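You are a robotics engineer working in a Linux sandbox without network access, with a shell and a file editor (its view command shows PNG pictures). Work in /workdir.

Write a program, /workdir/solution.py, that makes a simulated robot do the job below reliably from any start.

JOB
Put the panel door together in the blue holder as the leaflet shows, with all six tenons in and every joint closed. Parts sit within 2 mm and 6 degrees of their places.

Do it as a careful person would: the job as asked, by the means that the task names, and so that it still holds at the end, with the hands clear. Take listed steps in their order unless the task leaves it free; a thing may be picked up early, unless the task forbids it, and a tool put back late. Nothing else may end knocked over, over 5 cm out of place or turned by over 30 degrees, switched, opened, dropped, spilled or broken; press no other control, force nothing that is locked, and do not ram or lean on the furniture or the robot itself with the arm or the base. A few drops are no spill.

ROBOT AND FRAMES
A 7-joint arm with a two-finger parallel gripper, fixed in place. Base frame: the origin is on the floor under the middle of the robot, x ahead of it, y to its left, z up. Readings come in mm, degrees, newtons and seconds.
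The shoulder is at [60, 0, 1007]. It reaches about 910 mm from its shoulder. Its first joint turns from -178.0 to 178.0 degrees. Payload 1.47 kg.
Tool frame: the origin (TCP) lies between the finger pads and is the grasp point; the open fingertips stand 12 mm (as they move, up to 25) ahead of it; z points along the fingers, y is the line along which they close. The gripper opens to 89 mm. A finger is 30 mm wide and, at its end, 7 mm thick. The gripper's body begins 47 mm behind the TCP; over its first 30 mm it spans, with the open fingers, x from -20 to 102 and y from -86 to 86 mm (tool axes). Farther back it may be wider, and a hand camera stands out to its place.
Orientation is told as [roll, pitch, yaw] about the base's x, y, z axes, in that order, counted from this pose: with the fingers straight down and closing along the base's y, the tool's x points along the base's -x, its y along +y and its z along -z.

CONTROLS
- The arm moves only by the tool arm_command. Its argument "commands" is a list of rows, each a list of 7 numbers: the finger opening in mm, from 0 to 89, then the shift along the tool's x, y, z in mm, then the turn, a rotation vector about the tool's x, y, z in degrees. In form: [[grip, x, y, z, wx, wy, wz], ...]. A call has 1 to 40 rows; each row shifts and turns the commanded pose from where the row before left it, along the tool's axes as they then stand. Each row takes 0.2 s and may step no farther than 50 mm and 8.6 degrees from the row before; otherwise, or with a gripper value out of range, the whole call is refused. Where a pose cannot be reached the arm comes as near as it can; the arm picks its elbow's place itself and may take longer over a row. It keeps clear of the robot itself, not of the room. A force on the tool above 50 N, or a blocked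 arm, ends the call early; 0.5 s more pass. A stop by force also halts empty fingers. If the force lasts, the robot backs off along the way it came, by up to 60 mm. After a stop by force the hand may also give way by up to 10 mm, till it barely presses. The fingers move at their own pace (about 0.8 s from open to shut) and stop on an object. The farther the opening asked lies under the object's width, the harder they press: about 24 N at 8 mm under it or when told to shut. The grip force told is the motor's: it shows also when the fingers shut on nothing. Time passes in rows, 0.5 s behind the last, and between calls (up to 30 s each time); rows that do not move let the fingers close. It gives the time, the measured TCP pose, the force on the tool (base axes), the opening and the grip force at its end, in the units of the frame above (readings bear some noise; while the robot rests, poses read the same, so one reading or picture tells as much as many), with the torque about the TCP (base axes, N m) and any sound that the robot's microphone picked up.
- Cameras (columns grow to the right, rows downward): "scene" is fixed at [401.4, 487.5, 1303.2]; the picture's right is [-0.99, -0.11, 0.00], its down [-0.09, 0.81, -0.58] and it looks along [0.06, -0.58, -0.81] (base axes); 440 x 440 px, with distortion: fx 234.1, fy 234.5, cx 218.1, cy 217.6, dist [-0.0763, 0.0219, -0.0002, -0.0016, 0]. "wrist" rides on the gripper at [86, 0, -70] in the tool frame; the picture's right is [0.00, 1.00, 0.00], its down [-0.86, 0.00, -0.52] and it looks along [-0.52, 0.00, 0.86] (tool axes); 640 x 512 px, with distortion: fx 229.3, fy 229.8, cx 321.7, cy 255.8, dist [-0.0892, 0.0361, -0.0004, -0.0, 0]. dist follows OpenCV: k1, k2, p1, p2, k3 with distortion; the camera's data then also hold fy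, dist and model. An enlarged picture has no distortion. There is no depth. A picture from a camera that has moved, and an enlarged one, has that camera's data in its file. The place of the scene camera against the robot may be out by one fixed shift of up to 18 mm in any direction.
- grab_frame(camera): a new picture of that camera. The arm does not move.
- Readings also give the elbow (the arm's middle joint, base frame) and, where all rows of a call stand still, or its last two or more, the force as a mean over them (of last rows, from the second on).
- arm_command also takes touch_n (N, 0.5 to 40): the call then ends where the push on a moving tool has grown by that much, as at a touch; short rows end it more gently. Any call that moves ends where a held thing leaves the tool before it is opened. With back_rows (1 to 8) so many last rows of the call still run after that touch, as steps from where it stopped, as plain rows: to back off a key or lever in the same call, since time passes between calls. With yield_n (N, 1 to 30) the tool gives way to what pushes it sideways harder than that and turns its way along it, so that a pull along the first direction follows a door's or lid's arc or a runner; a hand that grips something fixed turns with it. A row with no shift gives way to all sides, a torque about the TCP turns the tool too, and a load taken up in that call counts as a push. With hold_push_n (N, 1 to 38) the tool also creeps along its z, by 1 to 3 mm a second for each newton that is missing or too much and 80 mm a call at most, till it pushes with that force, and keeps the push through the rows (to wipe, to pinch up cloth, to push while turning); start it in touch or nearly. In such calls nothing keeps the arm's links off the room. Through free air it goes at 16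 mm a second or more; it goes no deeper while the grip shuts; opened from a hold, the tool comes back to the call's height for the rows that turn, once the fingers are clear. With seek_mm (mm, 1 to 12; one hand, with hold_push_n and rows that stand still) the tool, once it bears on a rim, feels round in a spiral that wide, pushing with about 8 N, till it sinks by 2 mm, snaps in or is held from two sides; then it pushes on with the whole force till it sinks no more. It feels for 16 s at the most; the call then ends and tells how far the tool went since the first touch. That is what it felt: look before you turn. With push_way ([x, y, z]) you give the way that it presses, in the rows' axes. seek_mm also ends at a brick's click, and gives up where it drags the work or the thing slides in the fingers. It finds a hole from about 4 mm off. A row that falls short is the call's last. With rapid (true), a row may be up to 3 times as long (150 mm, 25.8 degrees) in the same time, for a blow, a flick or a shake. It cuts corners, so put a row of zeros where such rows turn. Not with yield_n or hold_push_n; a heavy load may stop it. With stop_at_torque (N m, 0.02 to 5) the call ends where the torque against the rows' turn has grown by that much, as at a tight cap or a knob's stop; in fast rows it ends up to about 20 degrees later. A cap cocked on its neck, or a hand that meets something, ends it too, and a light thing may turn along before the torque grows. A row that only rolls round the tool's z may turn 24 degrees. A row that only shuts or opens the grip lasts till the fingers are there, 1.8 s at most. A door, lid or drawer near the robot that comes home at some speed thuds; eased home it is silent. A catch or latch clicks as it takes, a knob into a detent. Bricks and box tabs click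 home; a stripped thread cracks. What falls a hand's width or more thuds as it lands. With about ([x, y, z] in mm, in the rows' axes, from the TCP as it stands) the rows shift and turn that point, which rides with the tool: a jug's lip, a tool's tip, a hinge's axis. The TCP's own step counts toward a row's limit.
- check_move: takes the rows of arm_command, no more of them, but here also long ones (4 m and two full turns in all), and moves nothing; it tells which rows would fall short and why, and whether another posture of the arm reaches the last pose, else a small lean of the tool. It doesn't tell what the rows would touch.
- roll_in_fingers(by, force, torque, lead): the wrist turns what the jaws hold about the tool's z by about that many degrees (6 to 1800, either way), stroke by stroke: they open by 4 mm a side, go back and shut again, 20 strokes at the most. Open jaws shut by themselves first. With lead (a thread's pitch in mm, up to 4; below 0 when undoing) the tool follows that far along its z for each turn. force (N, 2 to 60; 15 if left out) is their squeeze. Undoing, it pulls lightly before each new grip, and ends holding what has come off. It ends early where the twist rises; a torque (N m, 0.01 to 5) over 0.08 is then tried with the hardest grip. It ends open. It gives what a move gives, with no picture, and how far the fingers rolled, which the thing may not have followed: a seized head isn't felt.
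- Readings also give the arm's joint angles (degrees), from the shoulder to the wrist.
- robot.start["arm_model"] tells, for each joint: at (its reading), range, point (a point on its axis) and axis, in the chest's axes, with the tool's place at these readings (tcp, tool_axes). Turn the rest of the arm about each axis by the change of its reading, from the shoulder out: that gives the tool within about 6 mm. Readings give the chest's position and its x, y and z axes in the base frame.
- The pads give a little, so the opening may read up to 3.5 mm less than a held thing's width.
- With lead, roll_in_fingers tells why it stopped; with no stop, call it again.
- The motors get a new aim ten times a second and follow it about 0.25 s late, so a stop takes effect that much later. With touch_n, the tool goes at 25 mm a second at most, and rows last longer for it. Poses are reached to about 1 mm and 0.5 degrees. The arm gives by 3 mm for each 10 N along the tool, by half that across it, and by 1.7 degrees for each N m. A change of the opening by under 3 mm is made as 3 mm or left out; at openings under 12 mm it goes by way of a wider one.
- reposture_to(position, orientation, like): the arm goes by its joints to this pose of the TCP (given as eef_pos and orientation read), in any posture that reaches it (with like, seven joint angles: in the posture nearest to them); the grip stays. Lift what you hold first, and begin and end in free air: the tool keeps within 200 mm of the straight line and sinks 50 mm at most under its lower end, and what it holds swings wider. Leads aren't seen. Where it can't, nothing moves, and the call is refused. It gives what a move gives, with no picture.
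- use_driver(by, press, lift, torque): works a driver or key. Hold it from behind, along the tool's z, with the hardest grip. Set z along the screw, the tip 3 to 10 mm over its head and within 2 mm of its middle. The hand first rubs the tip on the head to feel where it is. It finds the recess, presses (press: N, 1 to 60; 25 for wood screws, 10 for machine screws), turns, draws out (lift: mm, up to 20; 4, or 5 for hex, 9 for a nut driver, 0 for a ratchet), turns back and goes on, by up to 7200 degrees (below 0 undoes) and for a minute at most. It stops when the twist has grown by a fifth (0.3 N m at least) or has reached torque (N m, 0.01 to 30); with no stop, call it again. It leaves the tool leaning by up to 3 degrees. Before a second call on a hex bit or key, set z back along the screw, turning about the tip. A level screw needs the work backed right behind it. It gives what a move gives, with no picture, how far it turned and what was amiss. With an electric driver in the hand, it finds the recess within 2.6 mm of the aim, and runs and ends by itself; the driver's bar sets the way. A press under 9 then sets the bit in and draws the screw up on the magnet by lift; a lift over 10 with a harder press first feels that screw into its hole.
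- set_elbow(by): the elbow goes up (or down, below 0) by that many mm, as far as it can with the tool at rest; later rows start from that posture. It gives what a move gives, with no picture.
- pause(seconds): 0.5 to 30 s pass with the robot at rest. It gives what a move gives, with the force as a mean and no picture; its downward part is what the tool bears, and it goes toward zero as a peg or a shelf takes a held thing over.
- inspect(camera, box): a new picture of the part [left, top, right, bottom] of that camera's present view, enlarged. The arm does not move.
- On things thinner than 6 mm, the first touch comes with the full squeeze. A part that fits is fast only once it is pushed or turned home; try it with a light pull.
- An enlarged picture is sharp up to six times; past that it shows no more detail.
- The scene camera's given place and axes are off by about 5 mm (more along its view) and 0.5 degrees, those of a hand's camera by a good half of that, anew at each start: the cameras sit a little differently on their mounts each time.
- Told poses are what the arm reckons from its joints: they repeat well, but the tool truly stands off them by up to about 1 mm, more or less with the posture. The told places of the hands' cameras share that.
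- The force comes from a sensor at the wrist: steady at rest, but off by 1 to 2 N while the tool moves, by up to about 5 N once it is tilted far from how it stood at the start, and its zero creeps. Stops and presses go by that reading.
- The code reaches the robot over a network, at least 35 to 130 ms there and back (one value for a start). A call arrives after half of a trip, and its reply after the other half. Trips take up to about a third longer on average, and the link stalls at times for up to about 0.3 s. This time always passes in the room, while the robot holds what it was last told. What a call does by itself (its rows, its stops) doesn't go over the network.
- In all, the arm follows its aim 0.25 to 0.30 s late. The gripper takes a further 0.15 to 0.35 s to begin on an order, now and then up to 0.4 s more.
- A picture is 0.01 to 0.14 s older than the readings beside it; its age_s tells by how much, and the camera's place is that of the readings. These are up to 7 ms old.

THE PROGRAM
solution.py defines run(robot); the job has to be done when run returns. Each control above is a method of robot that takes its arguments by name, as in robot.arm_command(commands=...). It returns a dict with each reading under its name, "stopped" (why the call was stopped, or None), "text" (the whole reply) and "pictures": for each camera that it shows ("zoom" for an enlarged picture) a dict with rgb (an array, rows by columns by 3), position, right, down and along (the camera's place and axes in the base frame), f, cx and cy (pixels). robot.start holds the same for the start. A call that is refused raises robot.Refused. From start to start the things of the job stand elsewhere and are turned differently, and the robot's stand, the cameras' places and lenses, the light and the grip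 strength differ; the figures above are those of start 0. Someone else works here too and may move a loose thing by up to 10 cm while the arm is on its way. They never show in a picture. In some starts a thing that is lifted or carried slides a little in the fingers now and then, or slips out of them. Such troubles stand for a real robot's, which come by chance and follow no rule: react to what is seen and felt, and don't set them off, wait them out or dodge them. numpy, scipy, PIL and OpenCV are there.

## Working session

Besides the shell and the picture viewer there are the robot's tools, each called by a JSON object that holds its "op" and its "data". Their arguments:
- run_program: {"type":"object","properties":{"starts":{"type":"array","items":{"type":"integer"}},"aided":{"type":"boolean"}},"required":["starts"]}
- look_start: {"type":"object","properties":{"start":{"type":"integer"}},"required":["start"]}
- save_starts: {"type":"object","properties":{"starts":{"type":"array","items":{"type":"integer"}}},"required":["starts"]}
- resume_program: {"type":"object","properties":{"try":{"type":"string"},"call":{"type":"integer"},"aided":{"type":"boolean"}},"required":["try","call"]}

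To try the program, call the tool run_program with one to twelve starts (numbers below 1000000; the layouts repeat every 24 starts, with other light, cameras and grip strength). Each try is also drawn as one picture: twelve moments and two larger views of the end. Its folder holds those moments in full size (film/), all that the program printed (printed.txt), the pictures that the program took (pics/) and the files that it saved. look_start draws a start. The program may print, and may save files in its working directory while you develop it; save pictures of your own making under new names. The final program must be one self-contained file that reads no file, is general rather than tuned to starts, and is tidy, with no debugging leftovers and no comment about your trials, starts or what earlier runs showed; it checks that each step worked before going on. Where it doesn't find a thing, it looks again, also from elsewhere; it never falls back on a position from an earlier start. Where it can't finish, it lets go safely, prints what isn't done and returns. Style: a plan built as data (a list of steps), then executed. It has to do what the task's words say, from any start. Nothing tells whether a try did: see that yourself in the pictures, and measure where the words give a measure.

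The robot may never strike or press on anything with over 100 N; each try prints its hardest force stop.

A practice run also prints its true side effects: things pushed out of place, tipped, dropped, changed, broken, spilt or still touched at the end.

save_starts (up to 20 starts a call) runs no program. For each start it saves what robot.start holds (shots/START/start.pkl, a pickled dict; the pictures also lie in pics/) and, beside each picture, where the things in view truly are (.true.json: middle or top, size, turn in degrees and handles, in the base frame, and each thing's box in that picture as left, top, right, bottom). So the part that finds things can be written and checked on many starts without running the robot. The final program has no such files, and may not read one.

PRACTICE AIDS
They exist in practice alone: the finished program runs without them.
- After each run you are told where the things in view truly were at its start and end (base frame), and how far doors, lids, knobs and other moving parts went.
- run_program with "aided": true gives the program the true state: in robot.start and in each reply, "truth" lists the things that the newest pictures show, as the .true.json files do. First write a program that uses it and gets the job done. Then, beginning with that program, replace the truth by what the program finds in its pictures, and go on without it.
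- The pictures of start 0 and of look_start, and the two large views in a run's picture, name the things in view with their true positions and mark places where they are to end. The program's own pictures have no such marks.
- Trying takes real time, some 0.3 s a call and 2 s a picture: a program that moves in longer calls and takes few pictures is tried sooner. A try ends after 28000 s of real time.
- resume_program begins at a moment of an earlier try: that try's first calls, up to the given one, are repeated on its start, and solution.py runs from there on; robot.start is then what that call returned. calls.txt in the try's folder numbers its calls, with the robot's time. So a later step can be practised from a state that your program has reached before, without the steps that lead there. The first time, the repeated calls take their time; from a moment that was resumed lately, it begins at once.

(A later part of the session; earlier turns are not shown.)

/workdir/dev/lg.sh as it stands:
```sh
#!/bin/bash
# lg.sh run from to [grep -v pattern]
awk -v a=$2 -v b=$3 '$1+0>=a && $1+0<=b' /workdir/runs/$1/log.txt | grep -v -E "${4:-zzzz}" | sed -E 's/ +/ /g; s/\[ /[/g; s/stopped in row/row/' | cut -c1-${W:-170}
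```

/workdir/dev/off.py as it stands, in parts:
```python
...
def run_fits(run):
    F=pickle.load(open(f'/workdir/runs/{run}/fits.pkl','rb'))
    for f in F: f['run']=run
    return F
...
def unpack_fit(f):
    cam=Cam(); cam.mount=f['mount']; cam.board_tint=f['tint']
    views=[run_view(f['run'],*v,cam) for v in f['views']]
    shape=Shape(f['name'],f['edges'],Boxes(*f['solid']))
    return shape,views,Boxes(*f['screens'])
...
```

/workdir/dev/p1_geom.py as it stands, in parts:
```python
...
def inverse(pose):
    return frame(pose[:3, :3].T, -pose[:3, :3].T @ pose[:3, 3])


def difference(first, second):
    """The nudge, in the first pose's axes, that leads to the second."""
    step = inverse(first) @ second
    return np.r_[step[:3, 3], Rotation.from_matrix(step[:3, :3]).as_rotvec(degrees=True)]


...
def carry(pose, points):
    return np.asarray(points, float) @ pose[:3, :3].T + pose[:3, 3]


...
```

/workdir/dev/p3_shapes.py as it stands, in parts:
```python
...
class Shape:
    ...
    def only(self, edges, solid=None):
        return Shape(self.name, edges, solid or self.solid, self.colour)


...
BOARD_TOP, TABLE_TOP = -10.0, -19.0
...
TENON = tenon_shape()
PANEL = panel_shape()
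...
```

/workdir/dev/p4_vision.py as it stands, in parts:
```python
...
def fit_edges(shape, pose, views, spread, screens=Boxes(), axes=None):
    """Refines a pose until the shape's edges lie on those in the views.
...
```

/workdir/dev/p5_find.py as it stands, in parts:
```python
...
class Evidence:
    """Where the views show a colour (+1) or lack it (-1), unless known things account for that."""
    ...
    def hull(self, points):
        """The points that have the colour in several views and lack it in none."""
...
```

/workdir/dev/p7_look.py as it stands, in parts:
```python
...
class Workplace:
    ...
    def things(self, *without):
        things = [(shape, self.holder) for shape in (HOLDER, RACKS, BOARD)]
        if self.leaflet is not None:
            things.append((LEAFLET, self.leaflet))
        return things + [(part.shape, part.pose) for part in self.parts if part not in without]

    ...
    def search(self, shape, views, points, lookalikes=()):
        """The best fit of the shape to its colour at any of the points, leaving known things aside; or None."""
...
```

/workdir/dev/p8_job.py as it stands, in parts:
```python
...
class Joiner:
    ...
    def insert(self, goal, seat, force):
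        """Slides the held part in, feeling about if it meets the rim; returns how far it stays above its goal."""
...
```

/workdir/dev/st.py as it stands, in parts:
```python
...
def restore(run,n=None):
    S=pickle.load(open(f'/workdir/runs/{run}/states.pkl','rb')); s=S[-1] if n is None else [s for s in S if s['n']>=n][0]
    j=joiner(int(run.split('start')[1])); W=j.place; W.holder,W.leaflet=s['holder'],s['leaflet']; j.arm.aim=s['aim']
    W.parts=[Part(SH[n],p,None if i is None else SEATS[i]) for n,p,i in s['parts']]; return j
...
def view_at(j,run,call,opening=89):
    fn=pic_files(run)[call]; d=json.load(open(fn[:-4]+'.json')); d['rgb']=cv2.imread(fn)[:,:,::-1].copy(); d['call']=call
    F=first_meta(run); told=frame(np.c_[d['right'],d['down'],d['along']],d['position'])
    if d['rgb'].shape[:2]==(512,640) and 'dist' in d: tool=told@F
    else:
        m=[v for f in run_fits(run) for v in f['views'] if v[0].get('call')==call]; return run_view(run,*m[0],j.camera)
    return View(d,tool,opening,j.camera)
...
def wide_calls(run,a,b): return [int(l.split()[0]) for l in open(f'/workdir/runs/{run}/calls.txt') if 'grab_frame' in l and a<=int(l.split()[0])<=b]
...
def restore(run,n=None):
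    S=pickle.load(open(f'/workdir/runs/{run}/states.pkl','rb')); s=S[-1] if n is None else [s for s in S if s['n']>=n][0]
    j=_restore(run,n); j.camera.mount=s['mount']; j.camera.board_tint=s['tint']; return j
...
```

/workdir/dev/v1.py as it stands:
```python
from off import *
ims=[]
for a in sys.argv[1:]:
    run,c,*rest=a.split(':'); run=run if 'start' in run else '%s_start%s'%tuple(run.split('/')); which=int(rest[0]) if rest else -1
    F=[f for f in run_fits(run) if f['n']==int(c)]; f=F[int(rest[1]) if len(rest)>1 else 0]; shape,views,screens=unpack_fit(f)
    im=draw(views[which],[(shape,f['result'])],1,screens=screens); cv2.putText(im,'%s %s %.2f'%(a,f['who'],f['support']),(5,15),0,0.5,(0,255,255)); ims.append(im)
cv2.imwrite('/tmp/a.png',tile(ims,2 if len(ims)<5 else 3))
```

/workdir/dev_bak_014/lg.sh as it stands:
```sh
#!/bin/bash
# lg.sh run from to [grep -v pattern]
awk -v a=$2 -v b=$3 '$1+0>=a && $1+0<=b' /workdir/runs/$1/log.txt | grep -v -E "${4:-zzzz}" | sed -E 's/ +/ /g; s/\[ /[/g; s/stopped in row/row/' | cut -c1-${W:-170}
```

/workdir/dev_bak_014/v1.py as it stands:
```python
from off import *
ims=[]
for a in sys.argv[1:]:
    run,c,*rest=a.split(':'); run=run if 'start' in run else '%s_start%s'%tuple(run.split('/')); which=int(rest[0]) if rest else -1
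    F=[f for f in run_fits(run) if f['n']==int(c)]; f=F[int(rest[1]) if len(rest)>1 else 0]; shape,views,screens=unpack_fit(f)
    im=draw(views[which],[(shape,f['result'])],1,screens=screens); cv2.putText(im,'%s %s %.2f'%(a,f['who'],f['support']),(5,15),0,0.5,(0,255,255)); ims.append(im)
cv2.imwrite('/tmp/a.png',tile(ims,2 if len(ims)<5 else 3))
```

View /tmp/a.png

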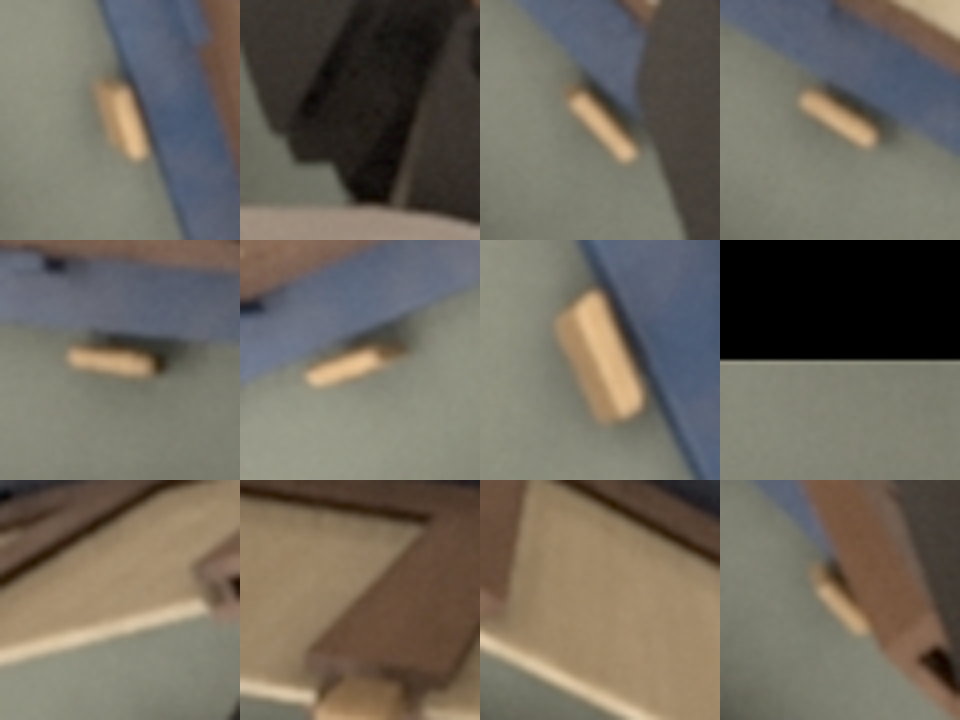

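```bash
cd /workdir/dev; cat > /tmp/q.py <<'E'
import sys; sys.path.insert(0,'/workdir/dev')
from st import *
run='016_start28'; j=restore(run,344); C=wide_calls(run,284,344); W=j.place
for f in run_fits(run):
    if f['who']=='search' and 300<f['n']<345: print(f['n'],len(f['views']),f['result'][:3,3].round(),f['result'][2,:3].round(1),'%.2f'%f['support'],end=' | ' )
V=[view_at(j,run,c) for c in C]
step=3.0; shape=TENON
points = carry(W.holder, np.mgrid[-460:520:step, -280:330:step, TABLE_TOP + 2:step + min(130, 2 * shape.half.max() + 25):step].reshape(3, -1).T)
for vs in (V[:6],V):
    E=Evidence(vs,'pale',W.things()); h=E.hull(points); print('\n',len(h))
    c=Counter(map(tuple,(h//40*40).astype(int).tolist())); print(c.most_common(12))
E
python /tmp/q.py | cut -c1-1500
```

```text
308 6 [724. 340. 794.] [-0.1  0.   1. ] 0.48 | 308 6 [725. 354. 798.] [-1.   0.2 -0. ] 0.27 | 308 6 [725. 344. 796.] [ 0.1  1.  -0.1] 0.45 | 308 6 [732. 341. 791.] [ 0.8 -0.6  0.1] 0.53 | 312 2 [727. 339. 807.] [-0.  0.  1.] 0.20 | 312 2 [725. 348. 801.] [-1.  0. -0.] 0.23 | 312 2 [726. 341. 795.] [-0.  1.  0.] 0.33 | 312 2 [726. 340. 797.] [-0.7  0.6  0.4] 0.33 | 312 6 [729. 376. 801.] [-0.1  0.   1. ] 0.42 | 312 6 [ 580. -318.  774.] [-1.  -0.2 -0. ] 0.31 | 312 6 [ 621. -307.  753.] [-0.1  1.  -0.2] 0.49 | 312 6 [ 583. -321.  767.] [-0.7  0.5 -0.4] 0.39 | 316 2 [ 578. -327.  770.] [-0.1  0.1  1. ] 0.14 | 316 2 [ 584. -317.  771.] [-1.  -0.1 -0. ] 0.12 | 316 2 [ 605. -312.  760.] [ 0.   1.  -0.1] 0.17 | 316 2 [ 594. -316.  773.] [-0.   1.   0.2] 0.18 | 316 6 [729. 376. 801.] [-0.1  0.   1. ] 0.42 | 316 6 [ 585. -322.  765.] [-1.  -0.1  0. ] 0.32 | 316 6 [ 592. -320.  764.] [-0.2  1.   0.1] 0.44 | 316 6 [ 577. -317.  771.] [ 0.3 -0.9 -0.3] 0.40 | 320 2 [ 581. -329.  771.] [-0.1 -0.   1. ] 0.18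 | 320 2 [ 581. -313.  773.] [-1. -0. -0.] 0.13 | 320 2 [ 585. -321.  778.] [-0.  1.  0.] 0.20 | 320 2 [ 584. -320.  775.] [-0.7 -0.7 -0. ] 0.15 | 332 12 [ 577. -327.  771.] [-0.   0.2  1. ] 0.36 | 332 12 [ 582. -312.  771.] [-1.  -0.2  0.2] 0.46 | 332 12 [ 604. -308.  752.] [-0.1  1.  -0. ] 0.43 | 332 12 [ 582. -315.  771.] [-0.7 -0.7 -0.1] 0.44 | 336 2 [ 581. -329.  769.] [-0.1  0.   1. ] 0.16 | 336 2 [ 583. -317.  773.] [-1.  -0.2 -0. ] 0.12 | 336 2 [ 582. -314.  775.] [ 0.  1. -0.] 0
 10682
[((560, -320, 760), 1649), ((600, -320, 720), 1121), ((600, -320, 760), 966), ((560, -320, 800), 641), ((560, -360, 760), 483), ((560, -360, 720), 370), ((560, -280, 800), 365), ((680, 320, 800), 328), ((600, -360, 720), 299), ((680, 320, 760), 254), ((600, -280, 760), 251), ((720, 360, 800), 225)]

 7615
[((560, -320, 760), 1140), ((600, -320, 720), 1053), ((600, -320, 760), 725), ((560, -360, 760), 434), ((560, -360, 720), 323), ((560, -320, 720), 192), ((720, 320, 760), 167), ((720, 360, 800), 165), ((720, 640, 760), 160), ((480, 240, 760), 156), ((720, 320, 800), 155), ((600, -280, 760), 155)]
```

```bash
cd /workdir/dev; W=130 ./lg.sh 016_start34 41 48; W=130 ./lg.sh 016_start34 262 346 "settled|measure_grip|votes|tenon" | head -32
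```

```text
047 111 fit refit stile [42, 44, 47] [-12.24 0.59 -0.45 -0.26 0.01 -0.09] sup 0.68 n 1090
047 111 fit refit stile [42, 44, 47] [0.22 0.1 -0.12 0. -0.01 -0. ] sup 0.68 n 1090
047 111 fit examine stile [42] [-0.14 0.04 -0.14 0.05 -0.02 0.02] sup 0.78 n 370
047 111 fit examine stile [44] [-0.09 -0.08 -0.09 0.17 0. -0.03] sup 0.50 n 285
047 111 fit examine stile [47] [0.4 0.07 -0.27 0.06 0. 0.04] sup 0.76 n 433
047 111 SETBACK the stile is not where it was
263 505 TRUTH door panel [557. 202. 991.] {'yaw': 90.0, 'tilt': 3}
263 505 lower: above 128.54 off [0.28 -0.36] dF [-0.1 -0.3 -0.2] dT [-0.01 0.04 -0.01]
264 507 lower: above 127.45 off [0.41 -0.24] dF [-0.3 0.2 3.3] dT [0.03 -0.13 0.01]
264 507 enters True
265 510 TRUTH middle rail [557. 120. 864.] {'yaw': -90.0, 'tilt': 9}
265 510 TRUTH end rail [556. -30. 864.] {'yaw': 90.0, 'tilt': 9}
265 510 TRUTH door panel [557. 44. 869.] {'yaw': 90.0, 'tilt': 9}
265 510 TRUTH door panel [558. 194. 973.] {'yaw': 90.0, 'tilt': 22}
265 510 stop: row 13: touch [-0.4 0.9 -0.8] gap 6.0
265 510 lower: above 103.14 off [1.53 7.4 ] dF [-0.4 0.5 0.2] dT [-0.05 0.01 0. ]
266 511 TRUTH end rail [556. 290. 864.] {'yaw': -90.0, 'tilt': 9}
266 511 TRUTH door panel [557. 220. 951.] {'yaw': 88.0, 'tilt': 38}
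268 513 fit release panel [268] [0.43 0.66 3.37 -0.61 0.13 -1.65] sup 0.38 n 245
268 513 SETBACK the panel did not stay in place
284 546 fit look_for panel [282, 284] [-1.05 -2.49 -0.69 1.23 -0.06 -0.25] sup 0.09 n 669
284 546 fit look_for panel [282, 284] [0.66 0.57 -0.1 -0.13 0.05 -0.1 ] sup 0.16 n 607
288 553 fit look_for panel [286, 288] [0.24 -1.59 -0.66 0.7 -0.05 -0.23] sup 0.13 n 507
324 684 STOCK [555.51 131.2 759.12] True ['stile@[385.5 130.9 769.1] yaw90 tilt180.0'] 12
324 684 SETBACK no panel is in sight
340 717 fit look_for panel [338, 340] [-1.48 -2.6 -1.54 0.73 -0.06 -0.03] sup 0.08 n 668
340 717 fit look_for panel [338, 340] [0.46 -0.68 -0.97 -0.37 -0.09 -0.06] sup 0.17 n 607
344 724 fit look_for panel [342, 344] [-0.07 -1.8 -0.67 0.69 0.02 -0.02] sup 0.13 n 511
```

```bash
cd /workdir/dev; W=150 ./lg.sh 016_start38 333 450 "settled|votes|look_for|examine|refit" | head -48
```

```text
334 640 TRUTH door stile [484. 30. 788.] {'yaw': -90.0, 'tilt': 180}
334 640 picked gap 19.9 F [0. -0.5 -1.1] q [-1. 5. 5. 137. -1. 38. 95.]
335 641 stop: row 4: the held thing left the tool; the commanded pose is now the measured one [-0.2 -1. 0.5] gap 0.0
335 641 SETBACK the arm was stopped on its way (row 4: the held thing left the tool; the commanded pose is now the measured one)
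336 642 SETBACK the stile slipped out of the fingers
348 661 fill stile [655. 30. 779.] 0.25
352 679 STOCK [655.86 30.99 759.17] True ['stile@[486.8 30.3 769.1] yaw90 tilt180.0'] 13
352 679 FIT stile@[486.8 30.3 769.1] yaw90 tilt180.0 -> [0. 0. 185.] w20 lean 0/0 cost 0.8 [-0. 0. -10.]
356 692 fit measure_seat assembly [354, 356] [1.29 -0.52 -0.01 0.03 -0.04 -0.31] sup 0.93 n 526
367 716 TRUTH door stile [486. 30. 804.] {'yaw': -90.0, 'tilt': 180}
367 716 picked gap 19.9 F [0.1 -0.6 -0.8] q [-1. 5. 5. 137. -1. 38. 94.]
368 717 TRUTH door stile [522. 30. 759.] {'yaw': -90.0, 'tilt': 90}
368 717 stop: row 4: the held thing left the tool; the commanded pose is now the measured one [-0.1 -0.6 0.3] gap 0.0
368 717 SETBACK the arm was stopped on its way (row 4: the held thing left the tool; the commanded pose is now the measured one)
369 718 SETBACK the stile slipped out of the fingers
381 737 fill stile [655. 30. 779.] 0.29
385 754 STOCK [655.86 30.99 759.17] True ['stile@[521.9 30.6 759.2] yaw90 tilt90.0'] 13
385 754 PARK stile@[521.9 30.6 759.2] yaw90 tilt90.0 -> [716.67 -248.84 919.17] w40 lean 45/45 cost 6.9
396 783 TRUTH door stile [522. 29. 794.] {'yaw': -90.0, 'tilt': 90}
396 783 picked gap 40.0 F [1. -0.4 -1.1] q [-24. 22. 12. 122. 47. 59. -137.]
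397 790 TRUTH door stile [716. -249. 956.] {'yaw': -138.0, 'tilt': 90}
398 790 fit measure_grip stile [398] [0.07 -0.49 0. -0.02 -0.03 0.01] sup 1.00 n 120
398 790 fit measure_grip stile [398] [0.04 -0.49 0.01 -0.02 -0.07 0.01] sup 1.00 n 120
399 791 TRUTH door stile [716. -248. 946.] {'yaw': -142.0, 'tilt': 90}
401 793 TRUTH door stile [717. -248. 938.] {'yaw': -138.0, 'tilt': 90}
401 793 lower: above 17.82 off [-0.29 0.19] dF [-0.3 -0.4 0.3] dT [-0.03 0.07 0.01]
402 795 lower: above 13.62 off [-0.27 0.69] dF [-0.3 -0.2 0.3] dT [-0.04 0.05 0. ]
402 795 enters True
403 797 TRUTH door stile [717. -248. 919.] {'yaw': -127.0, 'tilt': 90}
403 797 stop: row 7: touch [0.3 -0.7 -0.1] gap 40.0
403 797 lower: above -0.85 off [0.11 0.7 ] dF [-0.2 0.2 2.3] dT [0.01 0.03 -0.02]
406 800 fit release stile [406] [0. 0.56 0.63 0.24 0.08 -0.06] sup 0.99 n 152
406 800 released [0.62 0.56 -0. ]
406 800 FIT stile@[717.3 -248.3 919.2] yaw-143 tilt90.0 -> [0. 0. 185.] w20 lean 60/30 cost 3.4 [-9.45 0. -11.6 ]
410 811 fit measure_seat assembly [408, 410] [-0.19 -0.25 0.15 0.09 0.01 -0.18] sup 0.82 n 603
419 828 TRUTH door stile [718. -248. 954.] {'yaw': -27.0, 'tilt': 90}
419 828 picked gap 19.9 F [-0.2 -2.9 -3.4] q [-20. 20. -2. 106. 107. 18. -117.]
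420 834 TRUTH door stile [655. 32. 973.] {'yaw': -90.0, 'tilt': 1}
421 834 fit measure_grip stile [421] [-0. 0.94 -1.99 -0.05 0.51 0.17] sup 1.00 n 113
421 834 fit measure_grip stile [421] [-0.13 0.93 -2.08 -0.04 0.63 0.17] sup 1.00 n 115
422 836 TRUTH door stile [656. 32. 965.] {'yaw': -90.0, 'tilt': 0}
424 838 TRUTH door stile [657. 31. 961.] {'yaw': -90.0, 'tilt': 0}
424 838 lower: above 17.25 off [0.22 -0.41] dF [0. 0.2 5.6] dT [-0.01 -0.15 -0. ]
425 840 lower: above 17.25 off [1.56 -0.41] dF [-0.8 -0.2 14.2] dT [-0.13 -0.15 0.03]
426 844 wiggle 1.0 above 17.25 dF [-0.7 -0.2 14.4] dT [-0.14 -0.14 0.02]
427 847 wiggle 1.8 above 17.22 dF [-0.3 0.5 14.1] dT [-0.19 -0.09 0.02]
428 851 wiggle 2.6 above 17.22 dF [-0.7 -0.2 14. ] dT [-0.13 -0.09 0.02]
428 851 enters False
```

```bash
cd /workdir/dev; W=150 ./lg.sh 016_start33 331 337 "fit"; grep -B4 -A1 "left the tool" ../runs/014_start{0,5}/log.txt -h | grep -v " fit " | cut -c1-150; for s in 25 28 30 32 33 34 35 36 38 39 40 41; do echo -n "$s: "; grep -h "fit measure_grip" ../runs/016_start$s/log.txt | awk 'NR%2==1' | sed -E 's/.*measure_grip ([a-z ]+) \[[0-9, ]+\] \[ *([-0-9.]+) +([-0-9.]+) +([-0-9.]+).*/\1 \4/' | awk '{z=$NF; if (z>1.6||z<-1.6) printf "%s:%s ", $1, z}'; echo; done; sed -n '334,336p' ../runs/016_start38/calls.txt | cut -c1-400
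```

```text
336 654 stop: row 4: the held thing left the tool; the commanded pose is now the measured one [0. -0.3 0.2] gap 0.0
336 654 SETBACK the stile slipped out of the fingers
319   608 TRUTH door stile [435.  80. 804.] {'yaw': -90.0, 'tilt': 180}
319   608   picked gap 20.0 F [ 0.3  0.  -2.1] q [ 10.  -2.   2. 146.   0.  36. -78.]
320   610 TRUTH door stile [403.  80. 759.] {'yaw': -90.0, 'tilt': 90}
320   610   stop: stopped in row 7: the held thing left the tool; the commanded pose is now the measured one [ 0.  -0.1 -0.2] gap 0.0
320   610   SOUND ['heard: thud']
320   610 SETBACK the arm was stopped on its way (stopped in row 7: the held thing left the tool; the commanded pose is now the measured one)
332   626   fill middle rail [605.  78. 862.] 0.29
25: 
28: 
30: 
32: 
33: middle:-5.8 end:-4.88 
34: tenon:-4.16 panel:-2.56 
35: panel:1.67 
36: 
38: middle:-3.75 end:4.35 panel:-5.97 stile:-1.99 stile:1.99 
39: panel:1.61 
40: 
41: tenon:-2.22 middle:-5.17 
334 639.9 s arm_command
335 641.3 s arm_command
336 642.4 s pause
```

```bash
cd /workdir/dev; W=130 ./lg.sh 016_start38 429 514 "settled|votes|look_for|examine|refit|wiggle|measure_grip|enters" | head -40; grep "TRUTH loose tenon.* 92[0-9]\.\|TRUTH.*rail.* 86[0-9]\." ../runs/016_start38/log.txt | cut -c1-90; W=150 ./lg.sh 016_start38 406 419 "TRUTH"
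```

```text
429 852 TRUTH door stile [656. 31. 969.] {'yaw': -90.0, 'tilt': 0}
433 856 lower: above 17.11 off [0.28 -0.25] dF [-0.6 0.2 4.9] dT [0.03 -0.07 0.04]
434 858 lower: above 17.01 off [1.44 -0.45] dF [-1.5 -0.5 12.8] dT [0. -0.08 0.05]
437 869 TRUTH loose tenon [658. -120. 923.] {'yaw': 90.0, 'tilt': 0}
441 872 lower: above 17.40 off [0.13 -1.32] dF [-0.2 0.3 5.6] dT [-0.05 -0.06 0.01]
442 874 TRUTH loose tenon [658. 30. 923.] {'yaw': 90.0, 'tilt': 0}
442 874 lower: above 17.30 off [1.44 -1.32] dF [-1.4 0.4 14.7] dT [-0.01 0.03 0.04]
449 889 lower: above 17.26 off [0.17 0.81] dF [-0.5 0.7 6. ] dT [0.03 0. 0.02]
450 891 lower: above 17.36 off [1.26 1.01] dF [-1.3 -0.3 14.9] dT [-0.05 0. 0.04]
460 909 lower: above 17.16 off [1.34 0.37] dF [-0.5 -0.1 3.8] dT [-0.01 -0.06 -0. ]
461 911 lower: above 16.66 off [2.78 0.07] dF [-1.5 0.8 12.7] dT [0.02 -0.01 0.03]
471 929 lower: above 17.42 off [-0.67 0.08] dF [-0.6 -0.1 4.2] dT [0.01 -0.12 0. ]
472 930 stop: row 5: touch [0.1 -0.6 1.6] gap 19.9
472 930 lower: above 17.32 off [1.12 0.08] dF [-0.7 -0.5 2. ] dT [0.05 -0.12 0.01]
479 937 lower: above 17.13 off [0.31 -2.78] dF [-0.5 0. 3.9] dT [-0.01 -0.04 0.01]
480 939 lower: above 17.03 off [1.37 -2.68] dF [-1.4 -0.4 12.7] dT [-0. -0.17 0.02]
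490 957 lower: above 17.20 off [0.08 2.39] dF [-0.6 0.7 4.3] dT [-0.01 -0.02 -0.02]
491 958 TRUTH loose tenon [659. 180. 923.] {'yaw': -91.0, 'tilt': 1}
491 958 lower: above 17.09 off [0.87 2.19] dF [-1. 0.9 13.5] dT [-0.06 -0.05 -0.02]
495 971 TRUTH door stile [656. 34. 970.] {'yaw': -90.0, 'tilt': 0}
501 976 lower: above 17.03 off [2.3 0.65] dF [0.1 -0.2 4.4] dT [0.02 -0.13 -0.01]
502 978 lower: above 17.03 off [3.19 0.55] dF [-1.2 0.4 13.3] dT [-0.08 -0.08 0.05]
509 993 lower: above 17.42 off [-0.82 -0.11] dF [-0.5 0. 5.3] dT [-0.01 -0.03 0.01]
510 995 lower: above 17.33 off [0.37 -0.31] dF [-1. 0.7 13.7] dT [-0.03 -0.04 0.02]
514 1007 TRUTH door stile [653. 31. 969.] {'yaw': -90.0, 'tilt': 0}
514 1007 SETBACK the stile does not go in
145   292 TRUTH middle rail [656.  30. 862.] {'yaw': 90.0, 'tilt': 1}
160   322 TRUTH end rail [ 654. -120.  867.] {'yaw': 91.0, 'tilt': 0}
162   324 TRUTH end rail [ 657. -120.  862.] {'yaw': 90.0, 'tilt': 1}
165   326 TRUTH end rail [ 654. -120.  861.] {'yaw': 90.0, 'tilt': 0}
191   373 TRUTH end rail [657. 180. 862.] {'yaw': -90.0, 'tilt': 0}
275   535 TRUTH loose tenon [656.  32. 928.] {'yaw': 91.0, 'tilt': 0}
276   536 TRUTH loose tenon [655.  31. 924.] {'yaw': 90.0, 'tilt': 0}
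296   576 TRUTH loose tenon [ 656. -119.  929.] {'yaw': 91.0, 'tilt': 0}
297   578 TRUTH loose tenon [ 655. -120.  924.] {'yaw': 90.0, 'tilt': 0}
316   608 TRUTH loose tenon [655. 180. 929.] {'yaw': -90.0, 'tilt': 0}
317   610 TRUTH loose tenon [656. 180. 924.] {'yaw': -90.0, 'tilt': 0}
437   869 TRUTH loose tenon [ 658. -120.  923.] {'yaw': 90.0, 'tilt': 0}
442   874 TRUTH loose tenon [658.  30. 923.] {'yaw': 90.0, 'tilt': 0}
491   958 TRUTH loose tenon [659. 180. 923.] {'yaw': -91.0, 'tilt': 1}
406 800 fit release stile [406] [0. 0.56 0.63 0.24 0.08 -0.06] sup 0.99 n 152
406 800 released [0.62 0.56 -0. ]
406 800 FIT stile@[717.3 -248.3 919.2] yaw-143 tilt90.0 -> [0. 0. 185.] w20 lean 60/30 cost 3.4 [-9.45 0. -11.6 ]
410 811 fit measure_seat assembly [408, 410] [-0.19 -0.25 0.15 0.09 0.01 -0.18] sup 0.82 n 603
415 821 fit refit stile [412, 415] [0.02 0.07 0.51 0.99 0.06 -0.09] sup 1.00 n 244
415 821 fit refit stile [412, 415] [0.05 -0.29 -0.12 0.94 0.03 -0.07] sup 1.00 n 262
415 821 fit examine stile [412] [0. 0.02 0.03 0.03 -0. -0.03] sup 1.00 n 122
415 821 fit examine stile [415] [0. -0.05 0.14 -0.03 0.02 -0.02] sup 1.00 n 122
419 828 picked gap 19.9 F [-0.2 -2.9 -3.4] q [-20. 20. -2. 106. 107. 18. -117.]
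```

```bash
cd /workdir/dev; W=150 ./lg.sh 016_start38 381 386 "look_for" ;  W=150 ./lg.sh 016_start38 515 560 "look_for|TRUTH|settled|lower|enters|grip|examine" | head -20; python v1.py 016/38:385:0:0 016/38:385:1:0 016/38:385:2:0 016/38:385:3:0
```

```text
381 737 fill stile [655. 30. 779.] 0.29
385 754 votes (228, np.int64(226))
385 754 votes (90, np.int64(89))
385 754 fit refit stile [377, 379, 381] [0.08 0.43 -0.83 1.51 0.03 0.02] sup 0.97 n 1068
385 754 fit refit stile [377, 379, 381] [0.02 0. 0.05 0. -0.04 -0. ] sup 0.95 n 1243
385 754 STOCK [655.86 30.99 759.17] True ['stile@[521.9 30.6 759.2] yaw90 tilt90.0'] 13
385 754 PARK stile@[521.9 30.6 759.2] yaw90 tilt90.0 -> [716.67 -248.84 919.17] w40 lean 45/45 cost 6.9
524 1023 stop: row 7: touch [0.2 -2.9 -2.2] gap 19.9
527 1026 fit release stile [527] [0.13 0.53 0.85 0.43 0.07 -0.02] sup 1.00 n 132
527 1026 released [0.87 0.5 -0.13]
539 1042 fill stile [655. 30. 779.] 0.24
539 1042 fill middle rail [655. 30. 862.] 0.3
543 1058 votes (0, 0)
543 1058 votes (291, np.int64(254))
543 1058 fit refit stile [535, 537, 539] [10.57 -0.06 0.19 -0.06 0.06 -0.13] sup 0.94 n 1028
543 1058 fit refit stile [535, 537, 539] [-0.05 -0.01 -0. -0.15 0.01 -0.02] sup 0.95 n 1047
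543 1058 STOCK [655.86 30.99 759.17] True ['stile@[719.3 -247.1 919.2] yaw51 tilt90.0'] 13
543 1058 PARK stile@[719.3 -247.1 919.2] yaw51 tilt90.0 -> [455.98 -9.59 919.17] w40 lean 45/45 cost 3.6
548 1072 fit refit stile [545, 548] [-0.04 1.26 1.25 0.93 -0.05 0.03] sup 0.96 n 298
548 1072 fit refit stile [545, 548] [-0. 0. 0.12 1.04 -0.02 0. ] sup 0.97 n 301
552 1080 picked gap 40.0 F [-0.3 -0.8 -2. ] q [-10. 47. 8. 52. -51. 84. -84.]
558 1092 stop: row 7: touch [1.2 1.5 2.2] gap 40.0Traceback (most recent call last):
  File "/workdir/dev/v1.py", line 6, in <module>
    im=draw(views[which],[(shape,f['result'])],1,screens=screens); cv2.putText(im,'%s %s %.2f'%(a,f['who'],f['support']),(5,15),0,0.5,(0,255,255)); ims.append(im)
            ~~~~~^^^^^^^
IndexError: list index out of range
```

```bash
cd /workdir/dev; W=140 ./lg.sh 016_start34 16 41 "look_for|votes|rail|calib" | head -9; W=150 ./lg.sh 016_start34 250 263 "examine"; python v1.py 016/34:259:0:0 016/34:259:0:1 016/34:259:1:0 016/34:259:1:1 2>&1 | tail -1
```

```text
024 40 fit refit stile [11, 13, 15] [-3.05 -0.34 -0.49 -0.14 0.05 -0.06] sup 0.89 n 1349
024 40 fit refit stile [11, 13, 15] [-0.03 0.04 -0.05 -0. 0. -0.01] sup 0.88 n 1350
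024 40 fit refit stile [11, 13, 15] [0.38 -0.06 -0. -0.58 -0.01 0. ] sup 0.98 n 588
024 40 fit refit stile [11, 13, 15] [-0. -0.03 -0.01 -0. 0. 0.02] sup 0.89 n 864
036 89 FIT stile@[460.3 172.4 769.1] yaw90 tilt0.0 -> [0. 0. 20.] w20 lean 0/0 cost 0.3 [0.22 0. 9.81]
040 99 fit measure_seat assembly [38, 40] [0.95 -0.59 -0.23 0.07 -0.06 -0.07] sup 0.85 n 538
251 485 fit refit panel [248, 251] [1.11 0.04 0.03 0.05 0.18 -0.01] sup 0.92 n 708
251 485 fit refit panel [248, 251] [-0.23 0.02 0.11 2. 0. -0.01] sup 0.88 n 706
255 493 TRUTH door panel [533. -170. 853.] {'yaw': -90.0, 'tilt': 2}
255 493 picked gap 6.0 F [-0.2 0.3 -1.3] q [-6. 7. -15. 116. 3. 55. 68.]
256 500 TRUTH door panel [557. 205. 1008.] {'yaw': 90.0, 'tilt': 0}
260 500 fit measure_grip panel [258, 259, 260] [-0.53 -0.29 -2.56 -0.31 0.06 0.21] sup 0.83 n 1485
260 500 fit measure_grip panel [258, 259, 260] [0.1 -0.27 -2.22 -0.16 2.29 0.3 ] sup 0.91 n 1252
261 503 TRUTH door panel [558. 202. 1000.] {'yaw': 90.0, 'tilt': 3}
262 504 settled [0.36 -0.35 0.44] [0.06 -0.01 -0.09]
263 505 TRUTH door panel [557. 202. 991.] {'yaw': 90.0, 'tilt': 3}
263 505 lower: above 128.54 off [0.28 -0.36] dF [-0.1 -0.3 -0.2] dT [-0.01 0.04 -0.01]
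IndexError: list index out of range
```

```bash
cd /workdir/dev; python v1.py 016/34:260:0:0 016/34:260:1:0 016/34:260:2:0 016/34:260:0:1 016/34:260:1:1 016/34:260:2:1; python -c "
import cv2; im=cv2.imread('/tmp/a.png'); cv2.imwrite('/tmp/a.png',cv2.resize(im,None,fx=0.75,fy=0.75,interpolation=cv2.INTER_AREA))"
```

```text
(no output)
```

View /tmp/a.png

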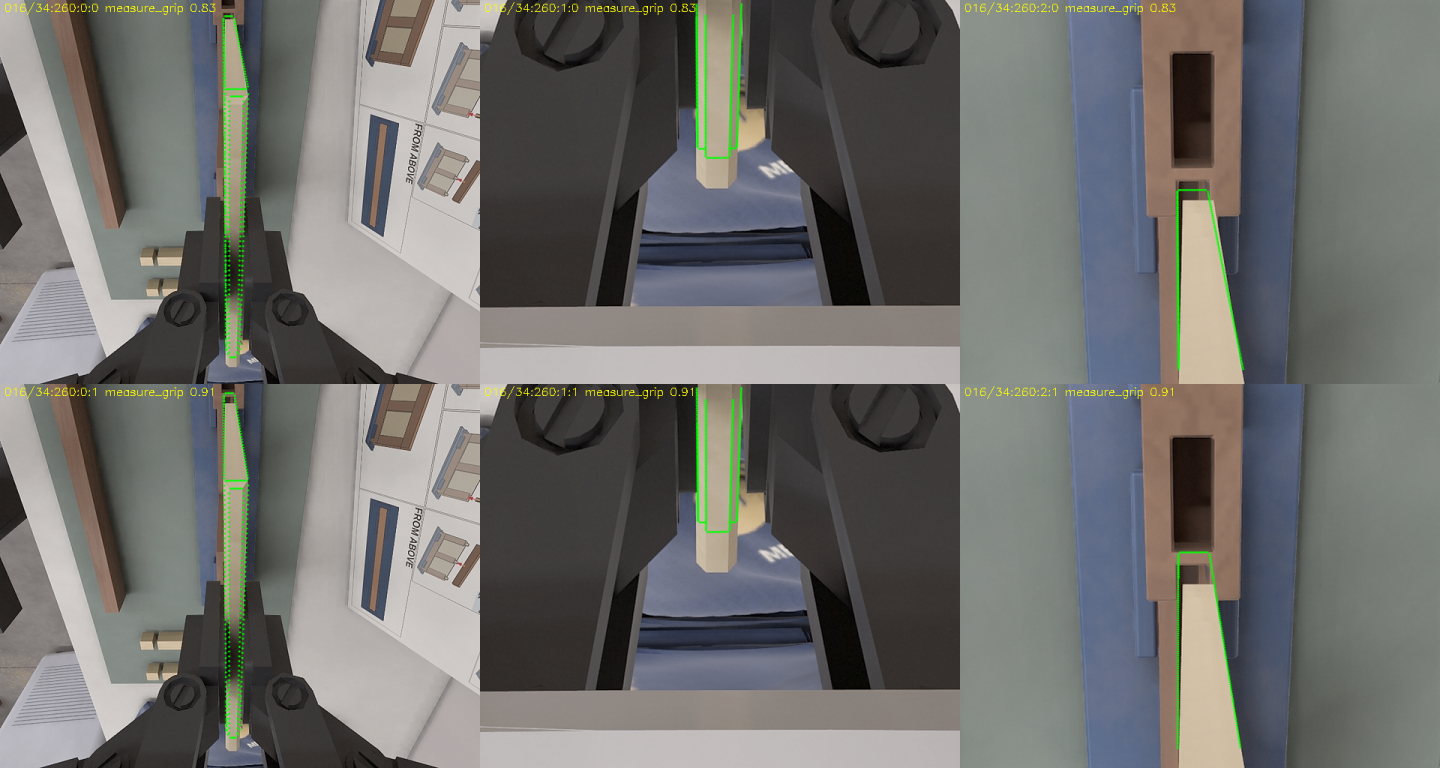

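```bash
cd /workdir/dev; cat > /tmp/q.py <<'E'
import sys; sys.path.insert(0,'/workdir/dev')
from off import *
d=PANEL.edges[:,1]-PANEL.edges[:,0]; ENDS=PANEL.only(PANEL.edges[np.abs(d[:,1])>1])
for run in sorted(glob.glob('/workdir/runs/01[56]_start*')):
    run=os.path.basename(run)
    F=[f for f in run_fits(run) if f['who']=='measure_grip' and f['name']=='panel']
    for f in F[::2]:
        shape,views,screens=unpack_fit(f); a=f['axes']; D=lambda p:difference(a,p@inverse(f['pose'])@a)[[0,2,4]]
        p=fit_edges(PANEL,f['pose'],views,(.01,.5,.01,.4,.01,.3),axes=a).pose
        s=fit_edges(ENDS,p,views,(.5,.01,2.5,.01,.2,.01),axes=a); t=fit_edges(ENDS,p,views,(3,.01,3,.01,3,.01),axes=a)
        print(run[1:3],run[9:],f['n'],len(views),'old',D(f['result']).round(1),'slid',D(s.pose).round(1),'%.2f %d'%(s.support,s.points),'turn',D(t.pose).round(1),'%.2f %d'%(t.support,t.points))
E
python /tmp/q.py
```

```text
15 27 200 4 old [-0.1  0.8 -0.2] slid [-0.2  0.9 -0.2] 0.94 142 turn [-1.4  2.7  1. ] 0.92 146
15 27 232 4 old [-1.1  0.5  0. ] slid [-1.1  0.5  0. ] 0.94 144 turn [-2.4  2.5  1.3] 0.90 149
15 29 304 4 old [-0.8  0.7  0.1] slid [-1.2  2.3 -0.1] 0.88 162 turn [-1.2  2.3 -0.1] 0.88 162
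15 29 333 4 old [-0.8  0.8 -0. ] slid [-1.1  1.8 -0.1] 0.97 162 turn [-2.4  3.8  1.3] 0.95 168
15 44 218 4 old [-0.8  0.8  0. ] slid [-0.9  0.9  0. ] 0.88 135 turn [-2.   2.5  1. ] 0.93 140
15 44 249 4 old [ 0.3  1.5 -0. ] slid [ 0.2  1.5 -0. ] 0.90 134 turn [-1.9  4.6  2. ] 0.91 140
16 28 211 4 old [-1.   1.2  0.1] slid [-1.   1.3  0.1] 0.92 143 turn [-1.9  2.5  0.9] 0.90 146
16 28 240 4 old [-0.5  1.2  0.1] slid [-0.5  1.2  0.1] 0.92 144 turn [-4.2  9.9  1.2] 0.89 155
16 32 218 2 old [ 0.8 -0.9  0. ] slid [ 0.6 -1.7  0.1] 0.90 59 turn [ 2.8 -0.2  3.5] 0.00 61
16 32 246 2 old [ 0.2 -1.1  0. ] slid [ 0.4 -0.2  0.1] 0.92 64 turn [ -1.7   0.  -11.8] 0.69 58
16 33 221 4 old [-1.4  0.6 -0.1] slid [-1.4  0.7 -0.1] 0.93 146 turn [-2.3  2.   0.8] 0.93 149
16 33 250 4 old [-0.2  0.7 -0.1] slid [-0.2  0.7 -0.1] 0.92 146 turn [-1.3  2.3  1. ] 0.93 149
16 34 232 4 old [ 0.5  0.7 -0.2] slid [ 0.5  0.7 -0.2] 0.92 143 turn [ 0.5  0.7 -0.2] 0.92 143
16 34 260 4 old [-0.5 -2.6  0.1] slid [ 0.3  1.1 -0.2] 0.91 142 turn [-1.8  4.   1.7] 0.90 147
16 34 374 4 old [-0.5 -0.4  0.1] slid [-0.6  5.6  0.1] 0.91 184 turn [-1.1 -5.8 -5.9] 0.72 159
16 35 215 4 old [-0.   1.7 -0.1] slid [-0.   1.7 -0.1] 0.91 144 turn [-1.8  4.3  1.7] 0.92 150
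16 35 244 4 old [-0.1  0.5 -0.1] slid [-1.2  3.9 -0.4] 0.99 154 turn [-2.2  5.3  0.5] 0.98 159
16 36 215 4 old [-0.2  0.7 -0. ] slid [-0.2  0.7 -0. ] 0.89 144 turn [-1.4  2.3  1.1] 0.89 147
16 36 244 4 old [-1.2  0.8 -0.2] slid [-1.2  0.8 -0.2] 0.94 144 turn [-1.2  0.8 -0.2] 0.94 144
16 38 212 4 old [-0.2 -6.   0.2] slid [-0.3 -5.5  0.2] 0.74 176 turn [-1.8 -7.8  1.1] 0.97 199
16 38 244 4 old [-0.7  0.9 -0. ] slid [-0.8  1.  -0. ] 0.94 144 turn [-2.3  3.3  1.6] 0.93 150
16 39 204 4 old [-1.7  1.1 -0.1] slid [-1.8  1.2 -0.1] 0.91 147 turn [-3.   3.1  1.2] 0.91 151
16 39 234 4 old [-0.5  1.6 -0.2] slid [-0.5  1.7 -0.2] 0.84 148 turn [-0.5  1.7 -0.2] 0.84 148
16 40 200 4 old [-0.9  1.  -0.1] slid [-0.9  1.1 -0.1] 0.93 143 turn [-2.1  2.6  0.9] 0.92 145
16 40 230 4 old [-0.4  1.  -0. ] slid [-0.5  1.  -0. ] 0.92 143 turn [-2.2  3.3  1.5] 0.92 147
16 41 204 4 old [-0.9  1.2 -0.1] slid [-0.9  1.2 -0.1] 0.92 143 turn [-2.5  3.3  1.2] 0.91 146
16 41 236 4 old [-1.1 -1.3  0.1] slid [-2.   1.5 -0.1] 0.94 143 turn [-3.5  6.4 -0.6] 0.91 150
```

```bash
cd /workdir/dev; cat > /tmp/q.py <<'E'
import re,glob,collections,numpy as np
S=collections.defaultdict(list)
num=lambda s:[float(x) for x in s.split()]
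for fn in sorted(glob.glob('/workdir/runs/01[56]_start*/log.txt')):
    cur=[];name=None
    for l in open(fn):
        m=re.search(r'(FIT|PARK) (\w+).*-> \[([^\]]*)\]',l)
        if m: name=m[2].replace('end','rail').replace('middle','rail')+('' if m[1]=='PARK' or m[2] not in('stile',) else str(int(num(m[3])[2]))) ; name=('park' if m[1]=='PARK' else name); cur=[]
        m=re.search(r'(lower|wiggle).*dF \[([^\]]*)\] dT \[([^\]]*)\]',l)
        if m: cur.append((m[1][0],num(m[2])[2],num(m[3])[1]))
        if 'settled' in l: cur=[]
        if ' enters ' in l: S[name].append((fn.split('/')[3][1:].replace('_start','/')+':'+l[:3],'True' in l,cur)); cur=[]
for k,v in S.items():
    free=[c for _,ok,c in v if ok and all(p<1 for _,p,t in c)]
    print(k,len(v),'free',len(free))
    for n,ok,c in v:
        if not (ok and all(p<1 for _,p,t in c)) and not n.startswith('16/38:4') and not n.startswith('16/38:5') and not(k=='stile20' and n[:2]=='15'): print('   ',n,'ok' if ok else 'NO',' '.join('%s%.1f/%.2f'%x for x in c))
E
python /tmp/q.py
```

```text
stile20 28 free 15
    16/33:056 NO l5.9/0.02 l2.7/0.15
    16/33:067 ok l7.9/-0.21 w7.3/-0.03 w7.6/0.02 w0.2/0.01 l0.0/-0.00
    16/35:068 ok l0.2/0.01 l2.0/-0.34 w-0.4/0.06
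    16/38:057 ok l3.1/0.17 w-0.4/-0.08 l-0.4/-0.12
    16/41:059 ok l7.0/0.03 w6.3/-0.08 w6.6/0.19 w-0.3/0.02 l0.2/0.07
tenon 98 free 84
    15/24:119 NO l3.9/-0.04 l12.1/-0.07
    15/27:076 ok l3.1/0.02 l-0.1/0.02
    15/27:301 NO l3.8/-0.01 l12.2/0.02
    15/27:306 NO l4.4/0.05 l12.7/-0.04
    15/30:082 NO l4.9/0.01 l-0.4/0.06
    15/30:087 NO l6.2/0.04 l0.1/0.02
    15/44:325 ok l1.0/0.02 l0.9/0.02
    16/32:079 ok l2.6/0.07 l-0.2/0.03
    16/32:101 NO l5.4/0.01 l0.3/0.00
    16/32:106 NO l5.9/-0.01 l1.6/0.05
    16/34:124 ok l4.3/-0.00 l0.4/-0.03
    16/36:077 NO l6.6/0.04 w5.9/0.06 l1.0/0.00
    16/36:082 NO l4.7/0.03 l1.0/0.01
    16/41:099 ok l3.0/-0.01 l0.3/-0.03
rail 49 free 44
    15/29:231 NO l4.7/-0.10 l14.5/-0.20
    15/44:145 NO l4.7/-0.06 l-0.1/0.01
    16/33:170 NO l-16.1/-0.29
    16/33:178 ok l3.6/-0.09 l11.1/-0.10 w9.9/-0.16 w9.6/-0.05 w0.2/-0.00
    16/38:167 ok l3.2/0.00 l5.4/0.05
panel 27 free 26
    16/34:264 ok l-0.2/0.04 l3.3/-0.13
stile185 24 free 13
    15/27:337 NO l2.7/0.32
park 3 free 3
```

```bash
cd /workdir/dev; W=135 ./lg.sh 016_start32 84 116 "examine|enters" ; W=135 ./lg.sh 016_start33 163 171 "examine|enters"
```

```text
085 191 fit measure_seat assembly [85] [-0.44 0. 0.19 -0. -0.01 -0.06] sup 0.85 n 466
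090 199 fit refit tenon [87, 90] [0.39 -0.57 0.86 -0.07 0.29 0.01] sup 0.95 n 504
090 199 fit refit tenon [87, 90] [0.49 0.02 0.13 -0. -0. 0.04] sup 0.95 n 504
094 206 TRUTH loose tenon [575. 415. 802.] {'yaw': -90.0, 'tilt': 0}
094 206 picked gap 8.1 F [0. 0. -0.2] q [23. 49. 25. 71. -21. 64. -40.]
095 210 TRUTH loose tenon [706. 82. 832.] {'yaw': -90.0, 'tilt': 0}
096 210 fit measure_grip tenon [96] [-0.09 0.01 0.61 -0.58 0.15 0.17] sup 0.87 n 353
096 210 fit measure_grip tenon [96] [0.18 0. 0.36 -0.55 0.64 0.15] sup 0.86 n 356
097 211 TRUTH loose tenon [705. 82. 819.] {'yaw': -90.0, 'tilt': 0}
099 213 settled [0.13 0.02 0.17] [-0.23 0.16 -0.4 ]
100 215 lower: above 18.96 off [1.32 0.3 ] dF [-1.8 -0.5 5.4] dT [0.11 0.01 -0.02]
101 216 stop: row 4: touch [-0.1 0.2 0.5] gap 8.1
101 216 lower: above 18.85 off [1.76 0.35] dF [-0.3 0.1 0.3] dT [0. 0. -0.01]
102 217 TRUTH loose tenon [706. 81. 824.] {'yaw': -90.0, 'tilt': 0}
103 217 fit measure_grip tenon [103] [-0.16 0.37 0.33 -0.56 0.07 0.25] sup 0.89 n 362
103 217 fit measure_grip tenon [103] [-0.09 0.35 0.27 -0.53 0.2 0.24] sup 0.87 n 361
104 219 settled [0.12 -0.04 -0.49] [-0.27 0.03 -0.16]
105 220 lower: above 19.12 off [0.76 0.47] dF [-2.4 -0.3 5.9] dT [0.05 -0.01 -0. ]
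106 222 stop: row 5: touch [0. -0.3 1.3] gap 8.1
106 222 lower: above 19.11 off [1.17 0.52] dF [-0.6 -0.3 1.6] dT [-0.01 0.05 0. ]
107 223 TRUTH loose tenon [707. 82. 828.] {'yaw': -90.0, 'tilt': 1}
108 223 fit measure_grip tenon [108] [0.25 0.37 0.59 -0.08 0.09 0.09] sup 0.85 n 328
108 223 fit measure_grip tenon [108] [0.67 0.33 0.16 -0. 0.41 0.04] sup 0.87 n 330
109 224 settled [0.28 0.29 -0.08] [0.01 -0.1 0.14]
110 226 TRUTH loose tenon [705. 80. 812.] {'yaw': -91.0, 'tilt': 1}
110 226 lower: above 14.74 off [0.07 -1.6 ] dF [-0.3 -0.5 -0.1] dT [-0.12 -0.02 -0.01]
111 227 TRUTH loose tenon [705. 80. 808.] {'yaw': -91.0, 'tilt': 1}
111 227 lower: above 10.93 off [0.27 -1.56] dF [-0.6 0.4 0.3] dT [-0.08 -0.09 -0.01]
112 229 TRUTH loose tenon [705. 80. 803.] {'yaw': -91.0, 'tilt': 1}
112 229 lower: above 5.63 off [0.27 -1.46] dF [-0.6 0.3 0.1] dT [-0.08 -0.06 -0. ]
113 230 TRUTH loose tenon [706. 80. 799.] {'yaw': -91.0, 'tilt': 0}
115 231 fit release tenon [115] [0.67 0.59 2.8 0.25 0.33 -0.62] sup 0.90 n 241
115 231 released [0.59 -0.67 2.8 ]
115 231 PRESS tenon@[705.2 81.3 797.5] yaw-90 tilt0.0
163 329 TRUTH middle rail [685. 359. 828.] {'yaw': 161.0, 'tilt': 1}
163 329 picked gap 20.0 F [0. -0.3 -0.3] q [31. 49. 5. 57. -17. 65. 59.]
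164 334 TRUTH middle rail [655. -18. 879.] {'yaw': 90.0, 'tilt': 1}
165 334 fit measure_grip middle rail [165] [0.5 0.51 -5.8 1.12 0.03 -0.28] sup 0.57 n 369
165 334 fit measure_grip middle rail [165] [-1.58 0.46 -3.81 0.79 -6. -0.23] sup 0.58 n 370
169 338 settled [-0.58 0.25 0.94] [0.31 -0.2 -0.1 ]
170 340 TRUTH middle rail [653. -19. 862.] {'yaw': 91.0, 'tilt': 1}
170 340 lower: above -0.17 off [-3.69 0.12] dF [1.6 -0.9 -16.1] dT [0.19 -0.29 0.03]
171 341 TRUTH middle rail [654. -20. 883.] {'yaw': 91.0, 'tilt': 2}
```

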